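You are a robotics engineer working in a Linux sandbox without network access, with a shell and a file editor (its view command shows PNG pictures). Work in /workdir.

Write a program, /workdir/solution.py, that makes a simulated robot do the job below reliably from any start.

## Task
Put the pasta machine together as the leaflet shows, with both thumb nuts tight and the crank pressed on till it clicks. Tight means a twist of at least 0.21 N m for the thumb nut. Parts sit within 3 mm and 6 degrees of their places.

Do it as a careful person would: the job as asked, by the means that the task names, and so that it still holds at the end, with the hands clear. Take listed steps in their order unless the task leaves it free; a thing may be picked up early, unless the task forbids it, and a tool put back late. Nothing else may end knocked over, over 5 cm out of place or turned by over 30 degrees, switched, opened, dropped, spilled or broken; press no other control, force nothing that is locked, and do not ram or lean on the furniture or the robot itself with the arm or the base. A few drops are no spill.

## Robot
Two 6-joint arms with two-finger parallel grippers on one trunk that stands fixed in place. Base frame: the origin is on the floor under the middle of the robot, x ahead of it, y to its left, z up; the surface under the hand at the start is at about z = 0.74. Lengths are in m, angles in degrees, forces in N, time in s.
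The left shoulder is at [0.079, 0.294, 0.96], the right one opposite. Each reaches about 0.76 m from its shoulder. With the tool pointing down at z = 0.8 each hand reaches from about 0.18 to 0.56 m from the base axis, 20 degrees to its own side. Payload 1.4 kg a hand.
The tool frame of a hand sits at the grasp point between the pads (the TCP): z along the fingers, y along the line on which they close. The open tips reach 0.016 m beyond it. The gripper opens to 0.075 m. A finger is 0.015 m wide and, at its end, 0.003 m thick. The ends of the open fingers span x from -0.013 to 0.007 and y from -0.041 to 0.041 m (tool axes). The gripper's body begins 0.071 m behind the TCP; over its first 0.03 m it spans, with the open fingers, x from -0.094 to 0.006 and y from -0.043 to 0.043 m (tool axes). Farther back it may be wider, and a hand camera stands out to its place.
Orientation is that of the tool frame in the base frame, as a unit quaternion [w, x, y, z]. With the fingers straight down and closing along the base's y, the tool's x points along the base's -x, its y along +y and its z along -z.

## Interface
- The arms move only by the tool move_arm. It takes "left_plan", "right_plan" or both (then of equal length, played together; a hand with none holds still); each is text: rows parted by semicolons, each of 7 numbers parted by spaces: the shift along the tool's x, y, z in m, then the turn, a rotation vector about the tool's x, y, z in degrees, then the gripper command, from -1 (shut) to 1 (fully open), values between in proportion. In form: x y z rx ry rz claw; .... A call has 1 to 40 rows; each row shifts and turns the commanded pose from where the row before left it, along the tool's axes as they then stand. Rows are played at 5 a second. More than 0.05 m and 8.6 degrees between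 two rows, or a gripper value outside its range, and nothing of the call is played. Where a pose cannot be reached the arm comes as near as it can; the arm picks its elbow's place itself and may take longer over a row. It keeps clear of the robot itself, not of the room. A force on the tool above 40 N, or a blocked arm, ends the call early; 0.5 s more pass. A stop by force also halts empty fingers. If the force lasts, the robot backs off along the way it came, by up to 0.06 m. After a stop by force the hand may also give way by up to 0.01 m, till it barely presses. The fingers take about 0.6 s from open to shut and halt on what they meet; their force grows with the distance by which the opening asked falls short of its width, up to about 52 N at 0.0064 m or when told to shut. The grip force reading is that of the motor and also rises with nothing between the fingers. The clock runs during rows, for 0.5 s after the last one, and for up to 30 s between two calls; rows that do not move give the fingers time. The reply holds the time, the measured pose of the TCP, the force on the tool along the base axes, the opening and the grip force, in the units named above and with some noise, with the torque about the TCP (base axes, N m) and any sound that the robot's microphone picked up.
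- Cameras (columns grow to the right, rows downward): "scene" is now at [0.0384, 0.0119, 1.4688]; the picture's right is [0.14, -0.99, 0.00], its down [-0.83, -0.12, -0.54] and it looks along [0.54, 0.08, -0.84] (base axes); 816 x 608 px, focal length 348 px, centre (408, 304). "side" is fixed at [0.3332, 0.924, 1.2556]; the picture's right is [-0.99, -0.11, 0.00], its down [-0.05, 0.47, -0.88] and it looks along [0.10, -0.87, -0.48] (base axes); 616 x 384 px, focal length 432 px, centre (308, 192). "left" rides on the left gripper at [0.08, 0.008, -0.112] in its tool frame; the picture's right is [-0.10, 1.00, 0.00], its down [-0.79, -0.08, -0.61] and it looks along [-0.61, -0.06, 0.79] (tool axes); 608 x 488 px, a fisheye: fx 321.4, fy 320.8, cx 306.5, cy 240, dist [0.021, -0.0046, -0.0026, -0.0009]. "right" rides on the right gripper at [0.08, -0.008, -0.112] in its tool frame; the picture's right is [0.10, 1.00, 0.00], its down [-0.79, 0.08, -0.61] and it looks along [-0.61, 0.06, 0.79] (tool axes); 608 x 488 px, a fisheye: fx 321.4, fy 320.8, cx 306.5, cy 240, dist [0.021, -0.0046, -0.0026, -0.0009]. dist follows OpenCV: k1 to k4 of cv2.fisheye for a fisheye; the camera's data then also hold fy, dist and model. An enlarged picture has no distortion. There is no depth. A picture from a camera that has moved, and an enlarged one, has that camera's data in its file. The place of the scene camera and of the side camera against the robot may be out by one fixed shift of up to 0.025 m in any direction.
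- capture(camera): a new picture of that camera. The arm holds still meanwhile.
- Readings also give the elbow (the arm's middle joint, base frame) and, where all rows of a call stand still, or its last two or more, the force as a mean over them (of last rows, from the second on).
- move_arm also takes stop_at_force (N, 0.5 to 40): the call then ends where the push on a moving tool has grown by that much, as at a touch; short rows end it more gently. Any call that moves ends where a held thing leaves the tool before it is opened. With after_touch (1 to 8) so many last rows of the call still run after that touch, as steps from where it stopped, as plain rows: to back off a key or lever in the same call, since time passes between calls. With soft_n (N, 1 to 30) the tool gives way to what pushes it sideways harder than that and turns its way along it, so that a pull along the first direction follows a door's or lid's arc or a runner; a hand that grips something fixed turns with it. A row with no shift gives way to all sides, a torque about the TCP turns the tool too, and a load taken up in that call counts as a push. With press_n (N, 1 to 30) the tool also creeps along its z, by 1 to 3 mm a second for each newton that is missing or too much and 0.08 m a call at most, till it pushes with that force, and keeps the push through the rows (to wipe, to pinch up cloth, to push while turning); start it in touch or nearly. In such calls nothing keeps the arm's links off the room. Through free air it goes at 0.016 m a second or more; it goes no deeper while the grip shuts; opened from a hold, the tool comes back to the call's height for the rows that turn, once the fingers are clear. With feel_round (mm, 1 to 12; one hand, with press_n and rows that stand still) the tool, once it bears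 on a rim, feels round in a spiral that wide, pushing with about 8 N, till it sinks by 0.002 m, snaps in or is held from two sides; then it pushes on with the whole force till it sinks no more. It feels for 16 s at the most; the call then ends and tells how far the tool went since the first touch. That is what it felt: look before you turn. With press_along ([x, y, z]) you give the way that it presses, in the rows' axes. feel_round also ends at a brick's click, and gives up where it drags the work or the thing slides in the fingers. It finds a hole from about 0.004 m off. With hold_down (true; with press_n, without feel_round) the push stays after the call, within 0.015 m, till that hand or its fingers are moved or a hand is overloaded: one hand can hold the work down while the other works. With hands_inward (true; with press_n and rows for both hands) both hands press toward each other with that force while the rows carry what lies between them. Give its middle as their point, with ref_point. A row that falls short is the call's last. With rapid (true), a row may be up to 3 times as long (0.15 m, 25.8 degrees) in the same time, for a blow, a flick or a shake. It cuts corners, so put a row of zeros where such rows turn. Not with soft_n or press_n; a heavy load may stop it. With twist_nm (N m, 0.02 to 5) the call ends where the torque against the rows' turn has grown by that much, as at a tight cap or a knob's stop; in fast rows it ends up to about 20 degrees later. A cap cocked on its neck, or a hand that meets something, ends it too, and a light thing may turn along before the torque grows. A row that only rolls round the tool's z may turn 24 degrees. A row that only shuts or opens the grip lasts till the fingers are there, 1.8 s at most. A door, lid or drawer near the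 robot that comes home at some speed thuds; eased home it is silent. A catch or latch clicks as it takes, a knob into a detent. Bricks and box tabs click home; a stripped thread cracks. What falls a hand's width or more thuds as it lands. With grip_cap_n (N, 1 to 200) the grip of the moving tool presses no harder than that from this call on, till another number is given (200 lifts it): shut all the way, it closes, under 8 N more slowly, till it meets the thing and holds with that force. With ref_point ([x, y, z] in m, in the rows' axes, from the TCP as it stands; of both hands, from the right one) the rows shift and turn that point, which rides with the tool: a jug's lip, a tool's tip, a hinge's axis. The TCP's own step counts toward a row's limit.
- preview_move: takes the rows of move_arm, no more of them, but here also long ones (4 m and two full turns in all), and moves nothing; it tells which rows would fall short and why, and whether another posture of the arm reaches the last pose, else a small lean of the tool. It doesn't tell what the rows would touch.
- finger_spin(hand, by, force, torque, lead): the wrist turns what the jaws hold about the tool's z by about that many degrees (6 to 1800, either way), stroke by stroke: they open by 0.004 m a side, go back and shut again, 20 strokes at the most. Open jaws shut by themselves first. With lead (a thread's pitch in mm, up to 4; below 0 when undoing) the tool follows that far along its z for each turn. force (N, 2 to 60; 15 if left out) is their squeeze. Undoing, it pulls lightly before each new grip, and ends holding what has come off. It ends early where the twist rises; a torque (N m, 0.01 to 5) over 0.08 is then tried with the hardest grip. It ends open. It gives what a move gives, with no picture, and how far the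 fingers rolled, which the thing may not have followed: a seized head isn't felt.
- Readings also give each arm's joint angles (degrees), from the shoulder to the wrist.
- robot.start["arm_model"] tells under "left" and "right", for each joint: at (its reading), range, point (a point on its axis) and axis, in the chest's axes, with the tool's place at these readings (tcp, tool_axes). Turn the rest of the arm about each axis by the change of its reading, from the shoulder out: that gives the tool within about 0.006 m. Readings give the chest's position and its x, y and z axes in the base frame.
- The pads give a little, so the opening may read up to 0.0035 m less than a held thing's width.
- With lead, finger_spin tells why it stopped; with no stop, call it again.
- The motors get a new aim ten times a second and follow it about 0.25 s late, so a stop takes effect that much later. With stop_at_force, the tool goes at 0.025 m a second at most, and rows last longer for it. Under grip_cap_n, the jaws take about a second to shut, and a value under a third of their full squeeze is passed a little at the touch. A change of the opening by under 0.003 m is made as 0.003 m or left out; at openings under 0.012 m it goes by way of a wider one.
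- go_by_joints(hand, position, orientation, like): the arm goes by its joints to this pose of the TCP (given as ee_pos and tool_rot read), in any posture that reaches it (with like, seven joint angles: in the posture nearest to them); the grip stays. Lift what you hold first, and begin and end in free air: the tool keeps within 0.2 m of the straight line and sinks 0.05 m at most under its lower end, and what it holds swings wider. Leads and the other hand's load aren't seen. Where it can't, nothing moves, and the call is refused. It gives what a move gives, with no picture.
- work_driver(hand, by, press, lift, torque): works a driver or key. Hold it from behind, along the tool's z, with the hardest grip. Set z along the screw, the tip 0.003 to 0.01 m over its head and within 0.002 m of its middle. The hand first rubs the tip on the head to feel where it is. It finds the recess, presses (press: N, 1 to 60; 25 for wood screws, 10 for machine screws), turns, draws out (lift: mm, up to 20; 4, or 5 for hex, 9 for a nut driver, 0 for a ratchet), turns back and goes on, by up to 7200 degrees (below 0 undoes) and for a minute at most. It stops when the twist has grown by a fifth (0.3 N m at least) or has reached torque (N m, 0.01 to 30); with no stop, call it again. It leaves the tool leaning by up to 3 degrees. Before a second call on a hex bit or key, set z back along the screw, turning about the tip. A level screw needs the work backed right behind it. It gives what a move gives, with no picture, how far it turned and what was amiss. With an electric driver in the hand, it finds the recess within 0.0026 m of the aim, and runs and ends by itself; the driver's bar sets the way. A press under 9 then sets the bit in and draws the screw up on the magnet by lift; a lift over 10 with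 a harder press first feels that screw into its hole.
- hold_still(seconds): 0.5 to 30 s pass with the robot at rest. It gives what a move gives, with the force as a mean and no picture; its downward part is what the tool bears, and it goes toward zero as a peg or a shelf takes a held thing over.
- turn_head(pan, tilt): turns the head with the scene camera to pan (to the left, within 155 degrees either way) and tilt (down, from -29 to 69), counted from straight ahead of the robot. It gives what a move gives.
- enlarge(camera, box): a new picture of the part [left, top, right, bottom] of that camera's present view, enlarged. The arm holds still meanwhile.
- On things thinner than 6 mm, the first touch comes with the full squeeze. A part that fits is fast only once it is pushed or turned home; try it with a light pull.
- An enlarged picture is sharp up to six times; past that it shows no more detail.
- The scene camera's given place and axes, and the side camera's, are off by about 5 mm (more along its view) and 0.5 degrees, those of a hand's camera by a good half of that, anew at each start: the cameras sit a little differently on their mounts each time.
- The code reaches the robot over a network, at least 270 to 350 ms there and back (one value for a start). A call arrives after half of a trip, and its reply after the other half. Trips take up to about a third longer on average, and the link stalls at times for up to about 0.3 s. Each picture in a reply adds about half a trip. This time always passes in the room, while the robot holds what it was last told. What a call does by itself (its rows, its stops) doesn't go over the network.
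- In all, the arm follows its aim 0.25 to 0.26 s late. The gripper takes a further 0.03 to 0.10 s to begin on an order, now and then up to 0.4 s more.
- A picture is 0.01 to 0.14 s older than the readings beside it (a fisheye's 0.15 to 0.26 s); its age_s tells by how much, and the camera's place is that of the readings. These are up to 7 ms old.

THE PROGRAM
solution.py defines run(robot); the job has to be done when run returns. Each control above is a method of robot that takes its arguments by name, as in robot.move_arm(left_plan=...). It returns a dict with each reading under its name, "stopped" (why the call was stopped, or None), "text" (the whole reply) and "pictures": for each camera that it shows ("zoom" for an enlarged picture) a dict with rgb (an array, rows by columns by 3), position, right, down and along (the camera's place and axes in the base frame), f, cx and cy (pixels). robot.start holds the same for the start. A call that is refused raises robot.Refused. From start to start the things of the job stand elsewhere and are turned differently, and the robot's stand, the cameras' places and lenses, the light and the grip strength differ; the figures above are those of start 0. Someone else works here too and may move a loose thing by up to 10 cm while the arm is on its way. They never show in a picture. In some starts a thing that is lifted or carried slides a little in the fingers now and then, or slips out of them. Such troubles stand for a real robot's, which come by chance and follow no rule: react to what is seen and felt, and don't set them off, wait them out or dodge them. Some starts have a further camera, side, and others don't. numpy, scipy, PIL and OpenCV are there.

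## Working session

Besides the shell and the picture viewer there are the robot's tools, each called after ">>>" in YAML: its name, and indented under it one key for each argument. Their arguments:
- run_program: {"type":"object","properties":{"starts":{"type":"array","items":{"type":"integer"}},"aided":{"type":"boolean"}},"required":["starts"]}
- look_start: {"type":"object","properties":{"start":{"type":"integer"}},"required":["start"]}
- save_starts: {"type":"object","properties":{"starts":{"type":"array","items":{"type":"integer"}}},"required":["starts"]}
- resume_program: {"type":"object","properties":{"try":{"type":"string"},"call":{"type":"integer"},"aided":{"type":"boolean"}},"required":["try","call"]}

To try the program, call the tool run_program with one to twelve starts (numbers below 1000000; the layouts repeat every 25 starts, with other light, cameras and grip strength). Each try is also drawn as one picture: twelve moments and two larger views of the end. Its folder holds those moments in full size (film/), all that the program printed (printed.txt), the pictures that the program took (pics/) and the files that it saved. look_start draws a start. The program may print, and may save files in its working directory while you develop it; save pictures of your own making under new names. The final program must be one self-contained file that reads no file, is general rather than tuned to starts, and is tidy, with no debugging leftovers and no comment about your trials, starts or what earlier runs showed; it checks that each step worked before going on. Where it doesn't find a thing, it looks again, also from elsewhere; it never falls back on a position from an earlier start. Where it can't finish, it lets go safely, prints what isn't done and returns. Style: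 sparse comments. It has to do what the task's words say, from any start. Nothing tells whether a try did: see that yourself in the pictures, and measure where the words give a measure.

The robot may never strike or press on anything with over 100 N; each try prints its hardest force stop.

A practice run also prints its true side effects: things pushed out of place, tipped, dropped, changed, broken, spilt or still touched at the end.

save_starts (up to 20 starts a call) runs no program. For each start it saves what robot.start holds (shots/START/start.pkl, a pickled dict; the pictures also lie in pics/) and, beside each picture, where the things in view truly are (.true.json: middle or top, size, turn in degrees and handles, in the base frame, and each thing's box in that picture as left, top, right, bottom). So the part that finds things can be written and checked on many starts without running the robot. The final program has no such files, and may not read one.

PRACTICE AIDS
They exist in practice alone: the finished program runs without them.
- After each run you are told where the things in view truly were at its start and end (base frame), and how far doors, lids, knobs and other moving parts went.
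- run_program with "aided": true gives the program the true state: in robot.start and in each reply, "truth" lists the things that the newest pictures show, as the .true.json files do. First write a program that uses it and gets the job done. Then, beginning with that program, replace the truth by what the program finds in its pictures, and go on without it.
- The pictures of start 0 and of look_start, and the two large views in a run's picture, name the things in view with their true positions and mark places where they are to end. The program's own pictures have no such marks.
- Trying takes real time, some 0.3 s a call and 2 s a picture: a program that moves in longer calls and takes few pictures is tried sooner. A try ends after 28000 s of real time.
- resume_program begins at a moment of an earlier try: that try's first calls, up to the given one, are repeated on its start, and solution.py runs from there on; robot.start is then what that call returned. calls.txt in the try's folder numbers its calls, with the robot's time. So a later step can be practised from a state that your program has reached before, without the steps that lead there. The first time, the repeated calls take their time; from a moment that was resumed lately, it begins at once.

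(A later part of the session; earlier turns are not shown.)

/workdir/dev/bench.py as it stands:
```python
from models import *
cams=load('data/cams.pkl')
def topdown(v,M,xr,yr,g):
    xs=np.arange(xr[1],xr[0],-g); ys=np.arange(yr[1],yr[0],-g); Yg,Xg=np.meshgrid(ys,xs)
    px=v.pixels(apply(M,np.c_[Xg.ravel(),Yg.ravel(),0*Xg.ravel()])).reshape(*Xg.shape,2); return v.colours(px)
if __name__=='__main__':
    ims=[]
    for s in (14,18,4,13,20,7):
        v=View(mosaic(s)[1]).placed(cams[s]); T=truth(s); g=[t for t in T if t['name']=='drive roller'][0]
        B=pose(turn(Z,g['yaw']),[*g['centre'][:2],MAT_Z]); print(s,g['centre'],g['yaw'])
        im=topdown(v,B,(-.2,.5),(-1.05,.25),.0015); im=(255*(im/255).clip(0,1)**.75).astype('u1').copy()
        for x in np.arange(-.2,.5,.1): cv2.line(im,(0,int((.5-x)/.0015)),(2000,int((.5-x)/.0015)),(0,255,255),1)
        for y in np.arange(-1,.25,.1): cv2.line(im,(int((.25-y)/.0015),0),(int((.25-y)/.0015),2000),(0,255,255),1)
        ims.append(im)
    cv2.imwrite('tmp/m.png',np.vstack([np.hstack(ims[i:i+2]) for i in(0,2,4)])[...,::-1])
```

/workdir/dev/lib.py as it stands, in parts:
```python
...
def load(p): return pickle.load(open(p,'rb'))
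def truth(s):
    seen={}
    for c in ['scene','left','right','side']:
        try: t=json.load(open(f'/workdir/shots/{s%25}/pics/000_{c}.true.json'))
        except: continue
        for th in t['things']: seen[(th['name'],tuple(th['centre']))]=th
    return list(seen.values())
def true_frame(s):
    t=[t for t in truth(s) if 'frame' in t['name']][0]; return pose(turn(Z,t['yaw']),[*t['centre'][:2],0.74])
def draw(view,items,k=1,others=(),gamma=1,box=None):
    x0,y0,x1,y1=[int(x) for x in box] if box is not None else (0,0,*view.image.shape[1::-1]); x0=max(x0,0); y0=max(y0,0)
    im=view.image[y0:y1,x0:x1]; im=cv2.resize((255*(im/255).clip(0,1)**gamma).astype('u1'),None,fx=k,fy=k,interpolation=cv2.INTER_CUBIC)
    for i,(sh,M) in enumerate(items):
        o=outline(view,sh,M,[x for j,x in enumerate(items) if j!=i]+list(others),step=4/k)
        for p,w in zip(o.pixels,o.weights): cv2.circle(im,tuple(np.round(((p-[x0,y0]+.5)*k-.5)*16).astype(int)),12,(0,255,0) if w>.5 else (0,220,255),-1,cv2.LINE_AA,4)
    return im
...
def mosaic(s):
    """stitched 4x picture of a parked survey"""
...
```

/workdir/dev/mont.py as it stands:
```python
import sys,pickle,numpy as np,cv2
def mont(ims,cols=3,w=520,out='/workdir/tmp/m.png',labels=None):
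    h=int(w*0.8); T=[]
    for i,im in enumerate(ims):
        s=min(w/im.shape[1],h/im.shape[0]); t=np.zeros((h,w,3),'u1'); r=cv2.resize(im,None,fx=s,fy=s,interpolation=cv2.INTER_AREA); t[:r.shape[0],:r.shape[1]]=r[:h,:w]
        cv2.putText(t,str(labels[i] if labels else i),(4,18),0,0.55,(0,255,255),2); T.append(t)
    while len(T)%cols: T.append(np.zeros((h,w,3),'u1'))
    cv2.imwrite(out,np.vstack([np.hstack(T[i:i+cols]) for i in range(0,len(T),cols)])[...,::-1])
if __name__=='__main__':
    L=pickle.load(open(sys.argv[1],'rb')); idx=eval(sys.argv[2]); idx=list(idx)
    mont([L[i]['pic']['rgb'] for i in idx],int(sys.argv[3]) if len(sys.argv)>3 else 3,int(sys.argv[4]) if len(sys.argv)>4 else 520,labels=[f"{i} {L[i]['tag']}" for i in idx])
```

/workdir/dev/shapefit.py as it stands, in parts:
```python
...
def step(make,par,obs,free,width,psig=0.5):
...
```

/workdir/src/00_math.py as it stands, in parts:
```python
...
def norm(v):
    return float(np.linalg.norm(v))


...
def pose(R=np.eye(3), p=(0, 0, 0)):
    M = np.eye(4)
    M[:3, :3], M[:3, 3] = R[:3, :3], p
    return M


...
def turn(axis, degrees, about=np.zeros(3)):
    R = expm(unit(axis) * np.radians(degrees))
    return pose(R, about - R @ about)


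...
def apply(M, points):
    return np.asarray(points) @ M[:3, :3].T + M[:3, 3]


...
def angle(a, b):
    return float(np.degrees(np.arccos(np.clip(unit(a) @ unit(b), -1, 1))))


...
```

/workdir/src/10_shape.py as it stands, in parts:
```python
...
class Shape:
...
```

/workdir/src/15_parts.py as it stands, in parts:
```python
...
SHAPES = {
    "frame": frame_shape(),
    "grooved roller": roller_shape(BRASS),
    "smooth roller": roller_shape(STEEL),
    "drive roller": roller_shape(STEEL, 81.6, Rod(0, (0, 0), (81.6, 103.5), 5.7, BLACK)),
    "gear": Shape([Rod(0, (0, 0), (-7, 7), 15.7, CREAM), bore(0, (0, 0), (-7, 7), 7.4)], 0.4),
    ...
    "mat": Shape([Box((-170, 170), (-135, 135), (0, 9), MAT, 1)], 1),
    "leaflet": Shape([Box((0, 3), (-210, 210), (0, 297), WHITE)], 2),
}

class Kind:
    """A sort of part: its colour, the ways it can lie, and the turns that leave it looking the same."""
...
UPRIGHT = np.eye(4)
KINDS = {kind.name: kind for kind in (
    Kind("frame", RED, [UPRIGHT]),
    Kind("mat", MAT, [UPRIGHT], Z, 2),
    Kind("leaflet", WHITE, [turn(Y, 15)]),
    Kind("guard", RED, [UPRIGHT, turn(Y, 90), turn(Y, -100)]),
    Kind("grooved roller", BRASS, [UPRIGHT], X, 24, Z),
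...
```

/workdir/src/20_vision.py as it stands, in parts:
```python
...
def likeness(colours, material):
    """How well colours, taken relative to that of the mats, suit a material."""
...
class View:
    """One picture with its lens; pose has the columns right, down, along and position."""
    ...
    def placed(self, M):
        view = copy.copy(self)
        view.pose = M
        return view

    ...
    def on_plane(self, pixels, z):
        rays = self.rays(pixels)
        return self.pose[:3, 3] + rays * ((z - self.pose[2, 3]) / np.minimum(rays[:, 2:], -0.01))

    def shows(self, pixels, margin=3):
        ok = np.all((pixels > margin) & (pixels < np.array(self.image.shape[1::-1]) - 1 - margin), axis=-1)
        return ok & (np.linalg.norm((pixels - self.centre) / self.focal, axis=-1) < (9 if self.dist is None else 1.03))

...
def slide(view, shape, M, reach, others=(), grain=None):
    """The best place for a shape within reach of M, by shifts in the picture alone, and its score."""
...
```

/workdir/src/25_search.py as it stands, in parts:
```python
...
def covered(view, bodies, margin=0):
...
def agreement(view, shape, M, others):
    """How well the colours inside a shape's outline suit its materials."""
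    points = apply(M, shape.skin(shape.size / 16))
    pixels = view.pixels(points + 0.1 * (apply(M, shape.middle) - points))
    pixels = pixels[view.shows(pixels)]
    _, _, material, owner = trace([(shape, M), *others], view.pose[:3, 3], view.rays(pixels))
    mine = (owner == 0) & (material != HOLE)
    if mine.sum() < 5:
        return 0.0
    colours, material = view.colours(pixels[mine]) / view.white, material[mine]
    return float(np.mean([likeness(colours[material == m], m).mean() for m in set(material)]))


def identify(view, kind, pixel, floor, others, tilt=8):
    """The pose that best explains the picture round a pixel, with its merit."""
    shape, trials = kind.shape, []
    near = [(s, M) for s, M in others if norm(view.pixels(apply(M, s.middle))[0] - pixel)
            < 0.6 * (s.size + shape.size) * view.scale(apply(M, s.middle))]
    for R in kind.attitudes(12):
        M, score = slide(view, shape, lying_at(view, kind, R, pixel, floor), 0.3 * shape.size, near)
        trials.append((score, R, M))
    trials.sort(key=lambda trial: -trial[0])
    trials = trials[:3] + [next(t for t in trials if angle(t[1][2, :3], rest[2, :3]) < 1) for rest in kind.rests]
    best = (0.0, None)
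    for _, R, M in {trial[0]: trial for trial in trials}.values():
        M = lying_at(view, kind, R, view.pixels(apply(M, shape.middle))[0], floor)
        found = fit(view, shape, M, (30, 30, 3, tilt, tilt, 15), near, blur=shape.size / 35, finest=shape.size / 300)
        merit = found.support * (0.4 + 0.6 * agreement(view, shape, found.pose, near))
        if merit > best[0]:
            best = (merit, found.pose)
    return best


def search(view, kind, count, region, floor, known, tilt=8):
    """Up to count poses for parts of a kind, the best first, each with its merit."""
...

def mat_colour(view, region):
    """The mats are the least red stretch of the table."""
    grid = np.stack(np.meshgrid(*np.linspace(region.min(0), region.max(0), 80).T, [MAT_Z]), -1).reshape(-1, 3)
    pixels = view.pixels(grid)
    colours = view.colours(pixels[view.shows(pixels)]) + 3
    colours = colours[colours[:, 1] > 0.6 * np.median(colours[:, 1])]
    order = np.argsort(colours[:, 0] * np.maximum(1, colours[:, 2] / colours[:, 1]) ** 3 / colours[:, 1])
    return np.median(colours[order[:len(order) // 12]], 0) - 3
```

View /workdir/tmp/m.png

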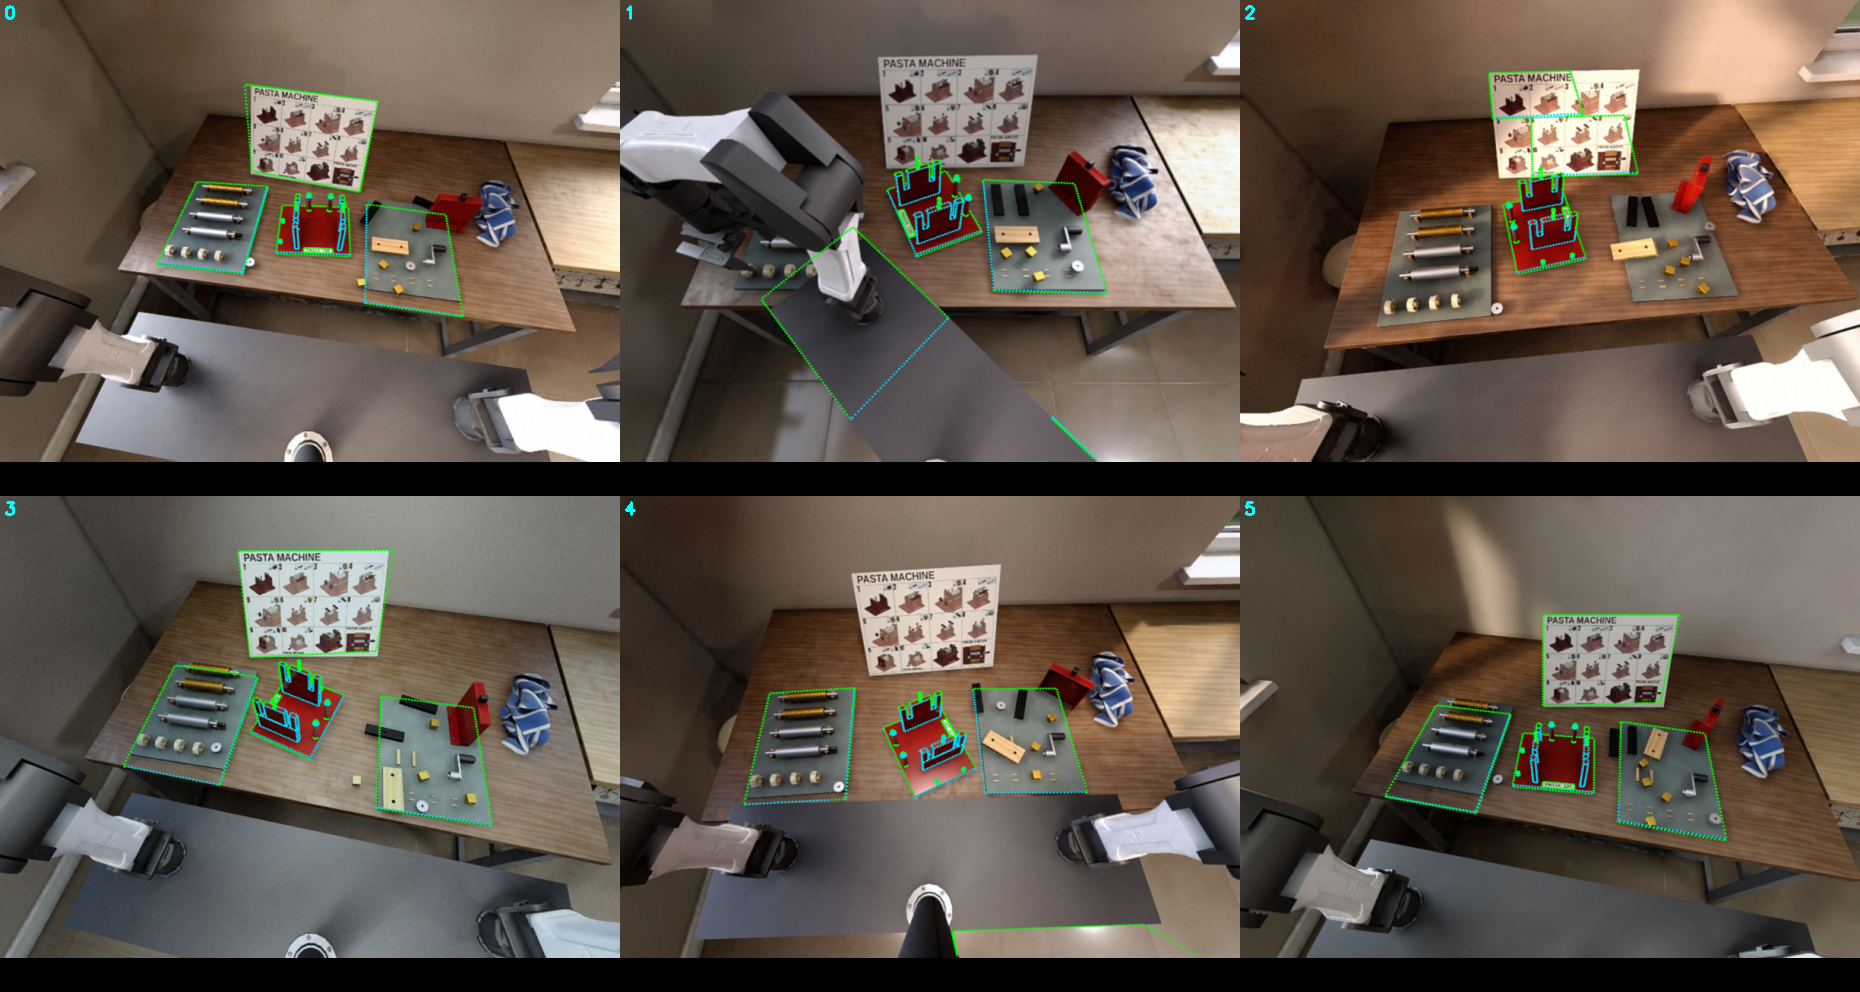

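```bash
cd /workdir; cat > /tmp/a.py <<'E'
import sys; sys.path.insert(0,'/workdir/dev')
from bench import *
ims=[]
for s in range(25):
    st=load(f'shots/{s}/start.pkl')
    if 'side' in st['pictures'] and len(ims)<4: ims.append((255*(st['pictures']['side']['rgb']/255)**.7).astype('u1')); print(s,st['pictures']['side']['position'],st['chest position'])
mont(ims,2,800)
for s in (13,14,17):
    v=View(mosaic(s)[0]).placed(cams[s]); print(v.pose[:3,3])
v=View(mosaic(13)[0]).placed(cams[13])
for z in (.86,.88,.9): print(z,v.on_plane((np.array([[735,805],[1110,793],[1162,922],[702,940]])-[620,496])*816/620,z).round(3).tolist())
E
python3 /tmp/a.py
```

```text
0 [0.3332 0.924  1.2556] [-0.0001, 0.0002, 0.9599]
1 [0.1968 1.0271 1.1747] [0.0001, 0.0002, 0.96]
2 [-0.0226  1.0348  1.1909] [-0.0001, 0.0001, 0.9601]
3 [ 0.2516 -1.1944  1.362 ] [0.0001, -0.0001, 0.96]
[ 0.0244 -0.0039  1.4799]
[ 0.0292 -0.0048  1.4638]
[0.0325 0.0091 1.4808]
0.86 [[0.161, 0.428, 0.86], [0.164, -0.417, 0.86], [-0.077, -0.434, 0.86], [-0.081, 0.416, 0.86]]
0.88 [[0.157, 0.414, 0.88], [0.159, -0.403, 0.88], [-0.074, -0.42, 0.88], [-0.078, 0.402, 0.88]]
0.9 [[0.152, 0.4, 0.9], [0.155, -0.39, 0.9], [-0.071, -0.406, 0.9], [-0.074, 0.389, 0.9]]
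```

View /workdir/tmp/m.png

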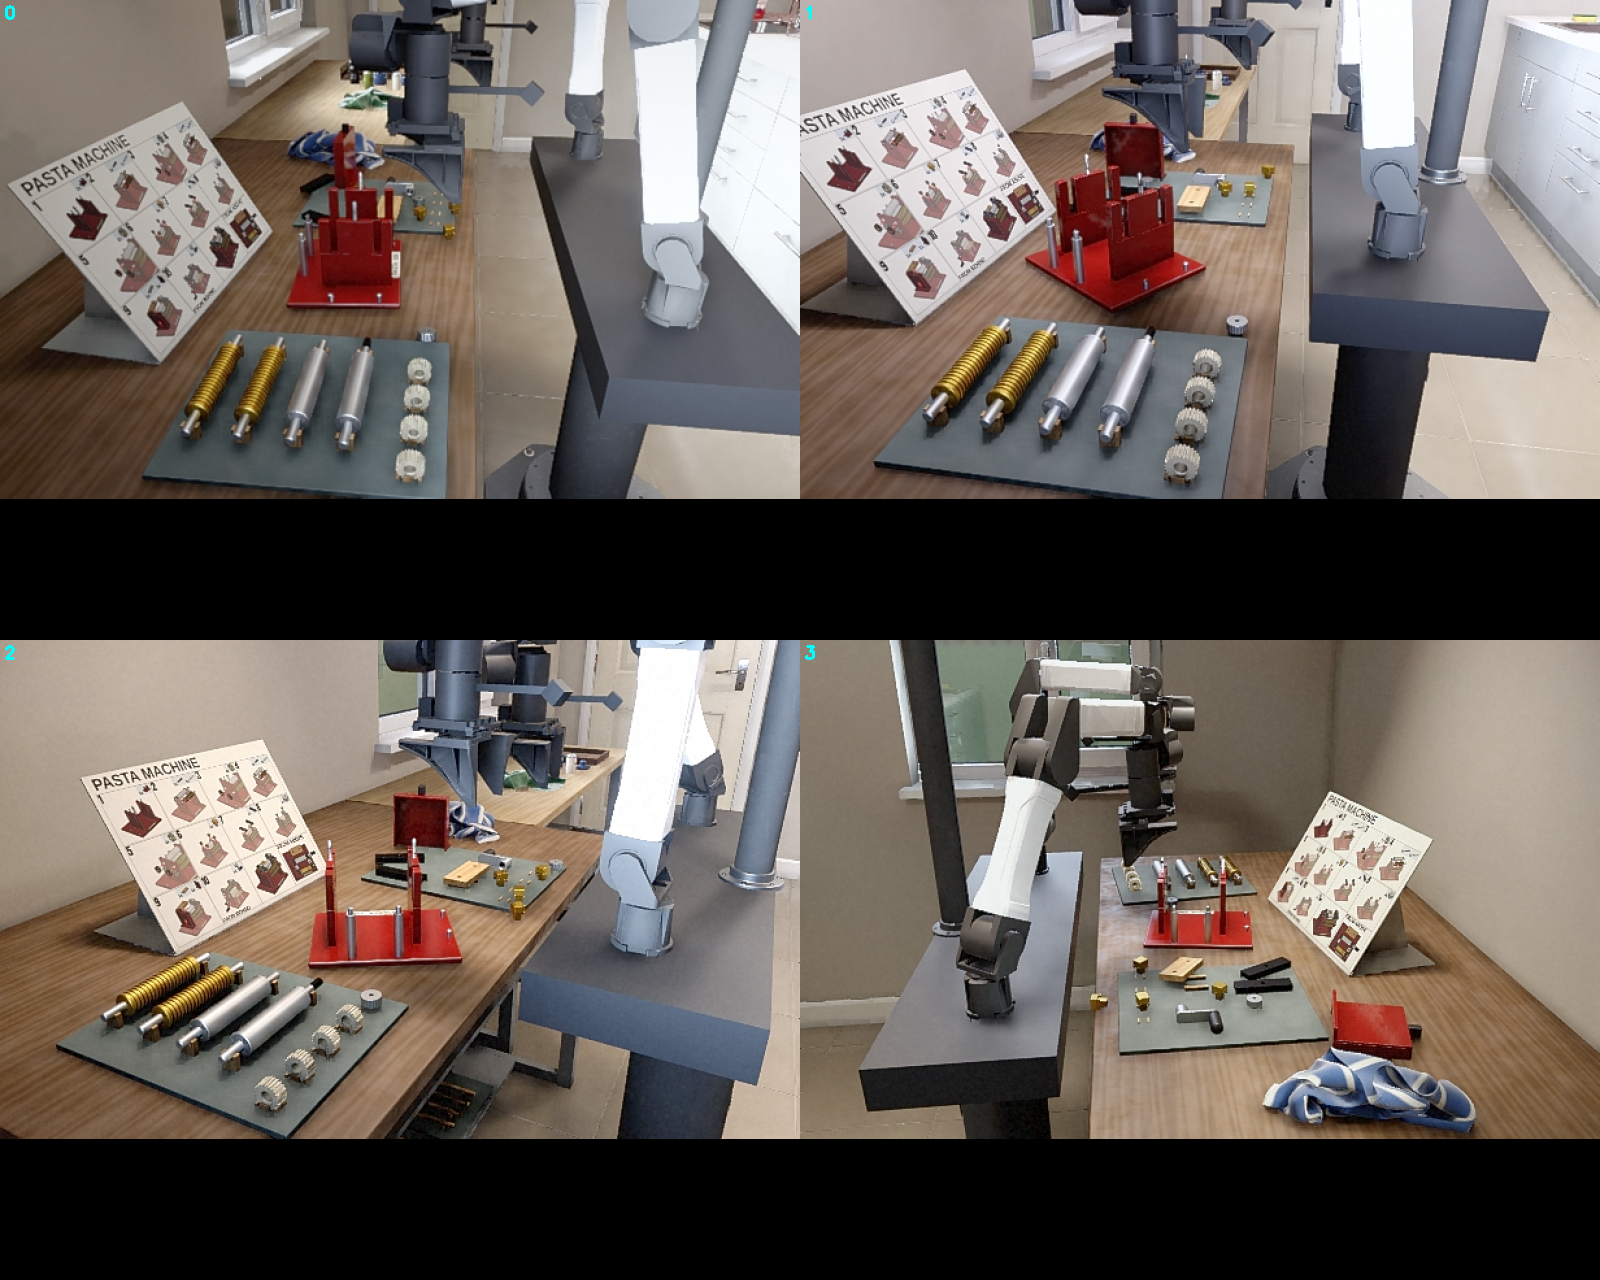

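```bash
cd /workdir; cat > /tmp/a.py <<'E'
import sys; sys.path.insert(0,'/workdir/dev')
from bench import *
def stand(p): return Shape([Box((p['x0'],p['x1']),(-p['y'],p['y']),(p['z0'],p['z1']),OTHER,.5)])
par=dict(x0=-80,x1=160,y=422,z0=800,z1=860); obs=[]
for s in range(12):
    L=[l['pic'] for l in load(f'runs/007_start{s}/log.pkl') if l['cam']=='side']
    if s in(13,): continue
    if len(L)<2: continue
    v=View(L[1]); F=true_frame(s); M,sc=slide(v,SHAPES['frame'],F,0.05); f=fit(v,SHAPES['frame'],M,(30,30,30,.5,.5,.5),blur=5*MM)
    if f.support>.4: obs.append([View(L[0]).placed(F@inv(f.pose)@v.pose),np.eye(4),(2,2,2,.3,.3,.3),(),np.eye(4)])
for s in (13,14,17,12,24): obs.append([View(mosaic(s)[0]).placed(cams[s]),np.eye(4),(2,2,2,.3,.3,.3),(),np.eye(4)])
for w in (10,8,6,6,4,4,3,3,2,2): sup=step(stand,par,obs,list(par),w,3)
pp(par); print(sup)
def leaf(p): return Shape([Box((0,3),(-p['w'],p['w']),(0,p['h']),WHITE)],1)
par=dict(w=210,h=297); obs=[]
for s in (0,12,24,13,14,17):
    v=View(mosaic(s)[0]).placed(cams[s]); c=v.on_plane(v.centre,MAT_Z)[0,:2]; v.white=np.float32(mat_colour(v,c+.45*np.array([[-1,-1],[1,1]])))
    KINDS['leaflet'].rests=[turn(Y,35)]
    r=search(v,KINDS['leaflet'],1,np.array([[.4,-.5],[1.5,-.5],[1.5,.5],[.4,.5]]),lambda xy:TABLE_Z,[],10); obs.append([v,r[0][1],(30,30,2,10,10,10),(),r[0][1]])
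for w in (10,8,6,6,4,4,3,3,2,2): sup=step(leaf,par,obs,['h'],w,3)
pp(par); print(sup,[(round(angle(o[1][:3,2],Z),1),o[1][:3,3].round(3)) for o in obs])
E
python3 /tmp/a.py
```

```text
{'x0': -80.65, 'x1': 161.86, 'y': 433.71, 'z0': 794.03, 'z1': 858.02}
[0.61, 0.71, 0.58, 0.64, 0.85, 0.6, 0.81, 0.66, 0.44, 0.69, 0.63, 0.67, 0.75, 0.79, 0.73, 0.78]
{'w': 210, 'h': 303.6}
[0.88, 0.94, 0.96, 0.96, 0.8, 0.71] [(30.3, array([0.73 , 0.13 , 0.742])), (28.0, array([0.729, 0.148, 0.742])), (29.1, array([ 0.739, -0.049,  0.743])), (28.4, array([ 0.62 , -0.025,  0.742])), (40.7, array([ 0.96 , -0.082,  0.751])), (30.7, array([1.013, 0.112, 0.735]))]
```

```bash
cd /workdir; python3 - <<'E'
s=open('/workdir/src/15_parts.py').read()
s=s.replace('''    "leaflet": Shape([Box((0, 3), (-210, 210), (0, 297), WHITE)], 2),
''','''    "leaflet": Shape([Box((0, 3), (-210, 210), (0, 300), WHITE)], 2),
    "stand": Shape([Box((-80, 162), (-432, 432), (795, 859), OTHER), Rod(2, (0, 0), (600, 795), 75, OTHER)]),
''').replace('''    Kind("mat", MAT, [UPRIGHT], Z, 2),
''','').replace('turn(Y, 15)','turn(Y, 29)')
open('/workdir/src/15_parts.py','w').write(s)
s=open('/workdir/src/25_search.py').read()
s=s[:s.index('def mat_colour')]+'''def plan_view(view, centre, half, grain, hidden):
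    """Points of a grid on the mats' level, the colour at each, and whether it can be seen."""
    axis = np.arange(-half, half, grain)
    points = np.stack(np.meshgrid(centre[0] + axis, centre[1] + axis, [MAT_Z]), -1)[:, :, 0]
    pixels = view.pixels(points.reshape(-1, 3)).reshape(*points.shape[:2], 2)
    blocked = cv2.remap(covered(view, hidden), pixels.astype(np.float32), None, cv2.INTER_NEAREST)
    return points, view.colours(pixels), view.shows(pixels) & (blocked == 0)


def mat_colour(view, centre, hidden):
    """The mats are the least red stretch of the table."""
    _, colours, seen = plan_view(view, centre, 0.5, 0.01, hidden)
    colours = colours[seen] + 3
    colours = colours[np.abs(np.log(colours[:, 1] / np.median(colours[:, 1])) - 0.1) < 0.5]
    order = np.argsort(colours[:, 0] * np.maximum(1, colours[:, 2] / colours[:, 1]) ** 3 / colours[:, 1])
    return np.float32(np.median(colours[order[:len(order) // 12]], 0) - 3)


def find_mats(view, centre, hidden):
    grain, shape = 4 * MM, SHAPES["mat"]
    points, colours, seen = plan_view(view, centre, 0.75, grain, hidden)
    like = np.float32(np.where(seen, likeness(colours / view.white, MAT), 0.4))
    offsets = np.stack(np.meshgrid(*[np.arange(-62, 63) * grain] * 2), -1)
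    scores = []
    for yaw in range(0, 180, 3):
        out = (np.abs(offsets @ turn(Z, yaw)[:2, :2]) - shape.hi[:2]).max(-1)
        inside, rim, band = out < 0, (out < 0) & (out > -0.016), (out > 0) & (out < 0.016)
        scores.append(cv2.filter2D(like, -1, np.float32(inside / inside.sum() + rim / rim.sum() - 2 * band / band.sum())))
    best, mats = np.max(scores, 0) * (np.linalg.norm(points[..., :2] - centre, axis=-1) < 0.55), []
    for _ in range(2):
        peak = np.unravel_index(best.argmax(), best.shape)
        M = pose(turn(Z, 3 * np.argmax([s[peak] for s in scores])), (*points[peak][:2], TABLE_Z))
        mats.append((float(best[peak]), fit(view, shape, M, (4, 4, 2, 0.5, 0.5, 2), hidden, blur=4 * MM).pose))
        best[np.linalg.norm(points - points[peak], axis=-1) < 0.3] = 0
    return mats
'''
s=s.replace('''    mine = (owner == 0) & (material != HOLE)
    if mine.sum() < 5:''','''    mine = (owner == 0) & (material != HOLE)
    if mine.sum() < 0.35 * len(points):''')
s=s.replace("merit = found.support * (0.4 + 0.6 * agreement(view, shape, found.pose, near))","merit = found.support * (0.2 + 0.8 * agreement(view, shape, found.pose, near))")
open('/workdir/src/25_search.py','w').write(s)
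E
cat > dev/t_bench.py <<'E'
from lib import *
ims=[]
def ring(c,r): return c+r*np.c_[np.cos(np.arange(24)*np.pi/12),np.sin(np.arange(24)*np.pi/12)]
B={}
for s in eval(sys.argv[1]):
    p,m=mosaic(s); v=View(p); t=time.time(); c=v.on_plane(v.centre,MAT_Z)[0,:2]; reg=ring(c,.6); known=[(SHAPES['stand'],np.eye(4))]
    v.white=mat_colour(v,c,known); out=[]
    for k,n in(('frame',1),('leaflet',1)):
        r=search(v,KINDS[k],n,reg if k!='leaflet' else ring(c*2,.7),lambda xy:TABLE_Z,known,2); out.append(np.round([x[0] for x in r[:n+1]],2)); known+=[(SHAPES[k],M) for _,M in r[:n]]
    r=find_mats(v,known[1][1][:2,3],known); out.append(np.round([x[0] for x in r],2)); known+=[(SHAPES['mat'],M) for _,M in r]
    print(s,v.white.round(),*out,round(time.time()-t,1),np.round(gap(known[1][1],true_frame(s)),3)); ims.append(draw(v,known,1,box=[100,60,716,520])); B[s]=(v.white,[k[1] for k in known[1:]])
mont(ims,5,380); pickle.dump(B,open('data/bench.pkl','wb'))
E
python3 dev/t_bench.py "[s for s in range(25) if s!=23]"
```

```text
0 [ 96. 103.  99.] [0.46 0.05] [0.74 0.27] [1.3  1.18] 3.5 [0.013 0.627]
1 [128. 138. 138.] [0.42 0.06] [0.68 0.34] [1.41 1.22] 3.6 [0.014 0.6  ]
2 [89. 98. 93.] [0.49 0.05] [0.8  0.27] [1.24 1.19] 3.9 [0.016 0.702]
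3 [118. 120. 108.] [0.45 0.04] [0.83] [1.51 1.32] 3.6 [0.009 0.451]
4 [74. 79. 79.] [0.41 0.06] [0.75 0.31] [0.89 0.5 ] 3.8 [0.011 0.391]
5 [ 99. 104. 101.] [0.5  0.07] [0.86 0.24] [1.24 1.15] 3.7 [0.011 0.781]
6 [65. 74. 71.] [0.44 0.04] [0.77 0.25] [1.3  1.13] 3.2 [0.013 0.268]
7 [102. 111. 111.] [0.52] [0.74] [1.56 1.33] 3.3 [0.005 0.901]
8 [82. 86. 78.] [0.5  0.04] [0.79 0.36] [1.3  1.21] 3.4 [0.012 0.813]
9 [116. 122. 119.] [0.45 0.04] [0.73] [1.29 1.28] 3.2 [0.012 0.88 ]
10 [87. 84. 76.] [0.5  0.05] [0.83] [1.2 1.2] 3.7 [0.012 0.482]
11 [141. 150. 143.] [0.46 0.05] [0.74 0.4 ] [1.46 1.41] 3.4 [0.007 0.553]
12 [101. 119. 118.] [0.46 0.05] [0.77 0.56] [1.38 1.24] 3.6 [0.005 0.903]
13 [ 95. 101.  96.] [0.45 0.04] [0.78 0.23] [1.26 1.24] 3.6 [0.014 0.924]
14 [ 94. 100.  98.] [0.55 0.04] [0.78] [1.42 1.32] 3.7 [0.003 0.445]
15 [126. 119. 106.] [0.43 0.05] [0.71 0.24] [1.24 1.18] 3.7 [0.013 0.559]
16 [114. 120. 115.] [0.44 0.04] [0.69 0.38] [1.22 1.2 ] 3.7 [0.016 0.18 ]
17 [126. 135. 133.] [0.52 0.05] [0.66] [1.42 1.36] 3.1 [0.009 0.846]
18 [100. 114. 112.] [0.45 0.04] [0.76] [1.43 1.24] 3.3 [0.012 0.579]
19 [ 89. 102.  98.] [0.44 0.05] [0.77 0.57] [1.29 1.28] 3.6 [0.009 0.381]
20 [120. 128. 125.] [0.53 0.04] [0.78 0.33] [1.41 1.38] 3.5 [0.009 0.634]
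21 [122. 128. 121.] [0.47 0.04] [0.78 0.35] [1.5  1.36] 3.5 [0.015 0.432]
22 [110. 113.  96.] [0.45 0.05] [0.84 0.39] [1.25 1.2 ] 3.2 [0.008 0.743]
24 [78. 90. 89.] [0.51 0.04] [0.77 0.14] [1.47 1.17] 3.3 [0.007 0.666]
```

View /workdir/tmp/m.png

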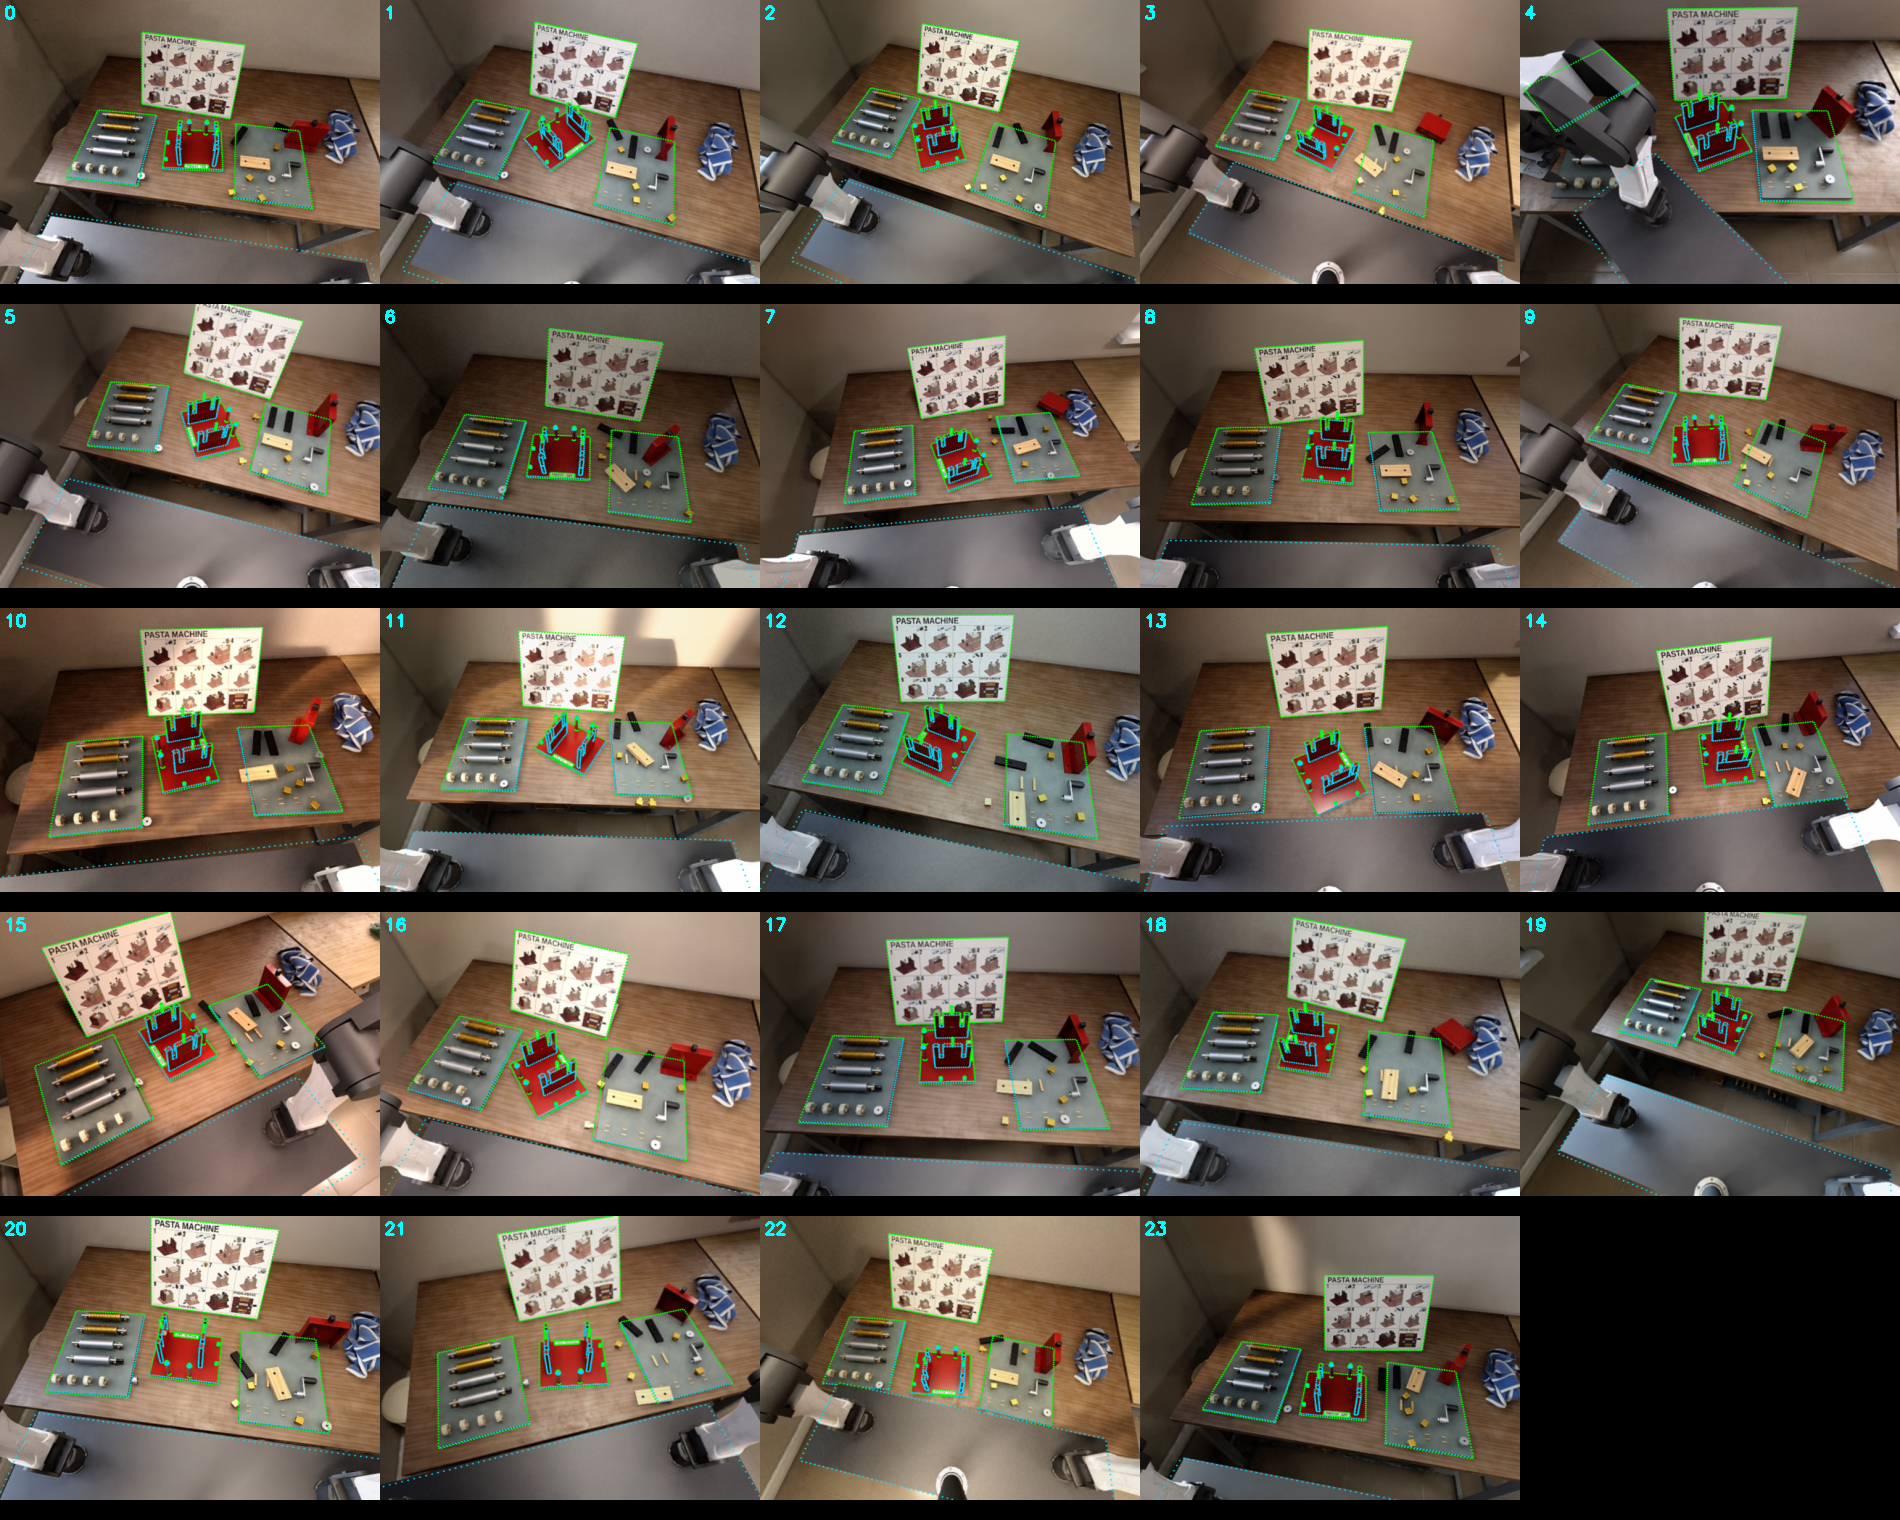

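```bash
cd /workdir; cat > dev/t_parts.py <<'E'
from lib import *
from multiprocessing import Pool
cv2.setNumThreads(1)
B=load('data/bench.pkl'); cams=load('data/cams.pkl')
COUNTS={'guard':1,'grooved roller':2,'feed table':1,'drive roller':1,'smooth roller':1,'keeper':2,'crank':1,'block':4,'gear':4,'nut':2}
def setup(s):
    p,m=mosaic(s); v=View(m,B[s][0]); C=cams[s]@inv(v.pose); v=v.placed(cams[s]); F=true_frame(s)
    mats=[]
    for M in B[s][1][2:]:
        eye=View(p).pose[:3,3]; q=v.on_plane(View(m).pixels(M[:3,3]),TABLE_Z)[0]; M=pose(M,q); mats.append(fit(v,SHAPES['mat'],M,(4,4,.1,.1,.1,2),blur=3*MM).pose)
    pts=np.vstack([apply(M,SHAPES['mat'].corners)[:,:2] for M in mats]); pts=(pts[:,None]+.2*np.c_[np.cos(np.arange(8)*np.pi/4),np.sin(np.arange(8)*np.pi/4)]).reshape(-1,2)
    reg=cv2.convexHull(np.float32(pts))[:,0].astype(float)
    px=v.pixels(np.c_[reg,np.full(len(reg),MAT_Z)]); lo=np.maximum(px.min(0),0).astype(int)//16*16; hi=px.max(0).astype(int)
    v.image=v.image[lo[1]:hi[1],lo[0]:hi[0]].copy(); v.centre=v.centre-lo
    def floor(xy): return MAT_Z if any((np.abs(apply(inv(M),[*xy,0])[:2])<SHAPES['mat'].hi[:2]).all() for M in mats) else TABLE_Z
    L=B[s][1][1]; L=fit(v,SHAPES['leaflet'],L,(20,20,1,1,1,3),blur=12*MM).pose
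    return v,reg,floor,[(SHAPES['stand'],np.eye(4)),(SHAPES['frame'],F),(SHAPES['leaflet'],L)],mats
def one(s):
    v,reg,floor,known,mats=setup(s); t=time.time(); out=f'{s:2d} '; res=[]
    for k,n in COUNTS.items():
        r=search(v,KINDS[k],n,reg,floor,known); out+=k[:2]+':'+','.join('%02d'%(100*x[0]) for x in r[:n])+'|'+('%02d '%(100*r[n][0]) if len(r)>n else '-- ')
        good=[(m,M) for m,M in r[:n] if m>.2]; known+=[(SHAPES[k],M) for _,M in good]; res+=[(k,m,M) for m,M in good]
    errs=[]
    for t_ in truth(s):
        k=[k for k in COUNTS if k in t_['name']]
        if k:
            d=min([norm(apply(M,SHAPES[kk].middle)-t_['centre']) for kk,m,M in res if kk==k[0]]+[9])
            if d>.008: errs.append((k[0][:5],int(d*1e3)))
    print(out,'%.0fs'%(time.time()-t),errs,flush=True)
    cv2.imwrite(f'tmp/parts{s}.png',draw(v,known[3:],1,known[:3],.75)[...,::-1]); return s,(res,mats)
if __name__=='__main__':
    try: R=load('data/parts.pkl')
    except: R={}
    R.update(dict(Pool(2).map(one,eval(sys.argv[1]),1))); pickle.dump(R,open('data/parts.pkl','wb'))
E
python3 dev/t_parts.py "[12,13,14,15,16,17,18,19,20,21,22,24]"
```

```text
13 gu:04|03 gr:|-- fe:|-- dr:|-- sm:|-- ke:|-- cr:|-- bl:|-- ge:05,05,04|-- nu:17|--  9s [('drive', 9000), ('smoot', 9000), ('groov', 9000), ('groov', 9000), ('gear', 9000), ('gear', 9000), ('gear', 9000), ('gear', 9000), ('block', 9000), ('block', 9000), ('block', 9000), ('block', 9000), ('keepe', 9000), ('keepe', 9000), ('feed ', 9000)]
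12 gu:05|03 gr:07,06|04 fe:35|18 dr:04|04 sm:05|03 ke:19,17|14 cr:|-- bl:01,01,01,01|00 ge:10,08,03|-- nu:|--  13s [('drive', 9000), ('smoot', 9000), ('groov', 9000), ('groov', 9000), ('gear', 9000), ('gear', 9000), ('gear', 9000), ('gear', 9000), ('block', 9000), ('block', 9000), ('block', 9000), ('block', 9000), ('keepe', 9000), ('keepe', 9000), ('feed ', 22)]
14 gu:06|01 gr:|-- fe:|-- dr:09|08 sm:09|-- ke:|-- cr:|-- bl:|-- ge:02,02|-- nu:|--  11s [('drive', 9000), ('smoot', 9000), ('groov', 9000), ('groov', 9000), ('gear', 9000), ('gear', 9000), ('gear', 9000), ('gear', 9000), ('block', 9000), ('block', 9000), ('block', 9000), ('block', 9000), ('keepe', 9000), ('keepe', 9000), ('feed ', 9000)]
15 gu:03|03 gr:12,09|09 fe:|-- dr:16|14 sm:23|12 ke:17,16|06 cr:07|01 bl:03,02,02,01|01 ge:49,09,06,03|00 nu:11,02|--  14s [('drive', 9000), ('smoot', 178), ('groov', 9000), ('groov', 9000), ('gear', 1015), ('gear', 963), ('gear', 911), ('gear', 859), ('block', 9000), ('block', 9000), ('block', 9000), ('block', 9000), ('keepe', 9000), ('keepe', 9000), ('feed ', 9000)]
16 gu:06|02 gr:06,05|04 fe:16|-- dr:07|03 sm:04|03 ke:08,06|06 cr:|-- bl:04,03,03,03|-- ge:11,05|-- nu:|--  11s [('drive', 9000), ('smoot', 9000), ('groov', 9000), ('groov', 9000), ('gear', 9000), ('gear', 9000), ('gear', 9000), ('gear', 9000), ('block', 9000), ('block', 9000), ('block', 9000), ('block', 9000), ('keepe', 9000), ('keepe', 9000), ('feed ', 9000)]
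17 gu:07|-- gr:06,03|03 fe:|-- dr:13|05 sm:06|04 ke:14,13|13 cr:|-- bl:|-- ge:00|-- nu:16|--  11s [('drive', 9000), ('smoot', 9000), ('groov', 9000), ('groov', 9000), ('gear', 9000), ('gear', 9000), ('gear', 9000), ('gear', 9000), ('block', 9000), ('block', 9000), ('block', 9000), ('block', 9000), ('keepe', 9000), ('keepe', 9000), ('feed ', 9000)]
18 gu:04|03 gr:04,03|02 fe:08|-- dr:19|08 sm:07|02 ke:18,10|08 cr:|-- bl:01,01,01|-- ge:15|-- nu:|--  12s [('drive', 9000), ('smoot', 9000), ('groov', 9000), ('groov', 9000), ('gear', 9000), ('gear', 9000), ('gear', 9000), ('gear', 9000), ('block', 9000), ('block', 9000), ('block', 9000), ('block', 9000), ('keepe', 9000), ('keepe', 9000), ('feed ', 9000)]
19 gu:|-- gr:08,06|05 fe:08|07 dr:25|23 sm:23|21 ke:25,03|03 cr:19|11 bl:67,59,59,58|30 ge:34,13,07,05|04 nu:45,44|44  13s [('drive', 544), ('smoot', 350), ('groov', 9000), ('groov', 9000), ('gear', 767), ('gear', 718), ('gear', 669), ('gear', 621), ('keepe', 414), ('keepe', 451), ('feed ', 9000)]
20 gu:11|03 gr:06,06|06 fe:|-- dr:12|05 sm:07|05 ke:23,21|11 cr:|-- bl:04,04,04,00|00 ge:|-- nu:|--  11s [('drive', 9000), ('smoot', 9000), ('groov', 9000), ('groov', 9000), ('gear', 9000), ('gear', 9000), ('gear', 9000), ('gear', 9000), ('block', 9000), ('block', 9000), ('block', 9000), ('block', 9000), ('keepe', 498), ('keepe', 659), ('feed ', 9000)]
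22 gu:|-- gr:14,05|02 fe:13|08 dr:|-- sm:|-- ke:03,02|01 cr:|-- bl:|-- ge:|-- nu:|--  7s [('drive', 9000), ('smoot', 9000), ('groov', 9000), ('groov', 9000), ('gear', 9000), ('gear', 9000), ('gear', 9000), ('gear', 9000), ('block', 9000), ('block', 9000), ('block', 9000), ('block', 9000), ('keepe', 9000), ('keepe', 9000), ('feed ', 9000)]
21 gu:09|06 gr:06,06|05 fe:18|16 dr:07|01 sm:01|01 ke:07,06|05 cr:|-- bl:05,02,02|-- ge:12|-- nu:28,03|--  13s [('drive', 9000), ('smoot', 9000), ('groov', 9000), ('groov', 9000), ('gear', 9000), ('gear', 9000), ('gear', 9000), ('gear', 9000), ('block', 9000), ('block', 9000), ('block', 9000), ('block', 9000), ('keepe', 9000), ('keepe', 9000), ('feed ', 9000)]
24 gu:06|05 gr:06,04|01 fe:14|13 dr:21|04 sm:31|04 ke:19,18|13 cr:08|05 bl:02,00,00|-- ge:18,12,11,07|06 nu:07,00|--  13s [('drive', 763), ('smoot', 794), ('groov', 9000), ('groov', 9000), ('gear', 9000), ('gear', 9000), ('gear', 9000), ('gear', 9000), ('block', 9000), ('block', 9000), ('block', 9000), ('block', 9000), ('keepe', 9000), ('keepe', 9000), ('feed ', 9000)]
```

```bash
cd /workdir; sed -i 's/v.centre=v.centre-lo$/v.centre=v.centre-lo; v.cache={}/' dev/t_parts.py; python3 dev/t_parts.py "[12,13,14,15,16,17,18,19,20,21,22,24]" | cut -c1-260
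```

```text
12 gu:44|-- gr:43,33|12 fe:87|14 dr:33|17 sm:33|31 ke:26,24|23 cr:34|21 bl:77,71,70|-- ge:50,49,48,41|29 nu:61,48|26  14s [('groov', 8), ('groov', 8), ('block', 166), ('keepe', 548), ('keepe', 681)]
13 gu:45|-- gr:33,13|08 fe:85|28 dr:34|30 sm:44|35 ke:27,22|21 cr:35|29 bl:69,65,54,28|21 ge:49,48,48,43|-- nu:68,46|27  15s [('groov', 58), ('block', 80), ('keepe', 770), ('keepe', 903)]
15 gu:40|-- gr:16,15|06 fe:15|15 dr:39|36 sm:47|28 ke:18,13|12 cr:22|16 bl:34,33,28,27|20 ge:65,64,56,53|25 nu:46,36|29  14s [('drive', 10), ('smoot', 10), ('groov', 9000), ('groov', 9000), ('block', 509), ('block', 474), ('block', 627), ('block', 755), ('keep
14 gu:52|-- gr:17,16|06 fe:92|21 dr:32|25 sm:35|33 ke:26,25|08 cr:31|25 bl:70,69,69,26|26 ge:69,65,58,56|-- nu:63,46|34  17s [('smoot', 9), ('groov', 9000), ('groov', 9000), ('block', 60), ('keepe', 799), ('keepe', 903)]
16 gu:48|-- gr:44,40|08 fe:19|14 dr:32|24 sm:40|25 ke:75,65|13 cr:34|25 bl:77,70,67|-- ge:57,55,54,50|32 nu:52,27|23  14s [('drive', 10), ('smoot', 10), ('groov', 8), ('groov', 8), ('block', 144), ('feed ', 9000)]
17 gu:50|-- gr:44,44|08 fe:76|22 dr:41|36 sm:45|21 ke:26,24|17 cr:25|20 bl:68,65,61|-- ge:34,29,28,26|22 nu:36,35|20  13s [('groov', 8), ('block', 132), ('keepe', 717), ('keepe', 813)]
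18 gu:36|-- gr:39,12|07 fe:90|11 dr:34|27 sm:32|28 ke:19,17|15 cr:22|22 bl:68,66,65,65|27 ge:52,50,49,43|22 nu:41,37|30  16s [('drive', 9), ('smoot', 184), ('groov', 64), ('keepe', 9000), ('keepe', 9000)]
19 gu:52|-- gr:39,39|06 fe:86|12 dr:28|19 sm:31|30 ke:29,26|17 cr:30|22 bl:67,59,59,58|-- ge:33,26,24,24|20 nu:55,45|44  19s [('smoot', 180), ('gear', 51), ('keepe', 501), ('keepe', 568)]
20 gu:54|-- gr:48,36|23 fe:88|16 dr:41|33 sm:46|29 ke:84,50|21 cr:17|15 bl:76,70,64|-- ge:44,44,40,37|21 nu:48,41|34  14s [('drive', 8), ('block', 75)]
21 gu:35|-- gr:46,44|08 fe:75|09 dr:45|36 sm:48|39 ke:30,22|19 cr:36|26 bl:58,55,55,48|33 ge:62,52,46,42|-- nu:62,49|26  14s [('drive', 11), ('smoot', 10), ('block', 8), ('keepe', 557), ('keepe', 480)]
22 gu:41|-- gr:43,39|07 fe:75|13 dr:35|21 sm:40|33 ke:21,15|12 cr:40|18 bl:65,58,52,42|-- ge:59,58,58,51|-- nu:56,53|23  17s [('drive', 9), ('smoot', 8), ('keepe', 770), ('keepe', 880)]
24 gu:38|11 gr:25,12|06 fe:92|20 dr:26|19 sm:31|28 ke:19,18|16 cr:31|23 bl:70,61,60,60|24 ge:55,55,53,41|-- nu:52,37|28  16s [('drive', 9), ('smoot', 176), ('groov', 67), ('groov', 8), ('keepe', 9000), ('keepe', 9000)]
```

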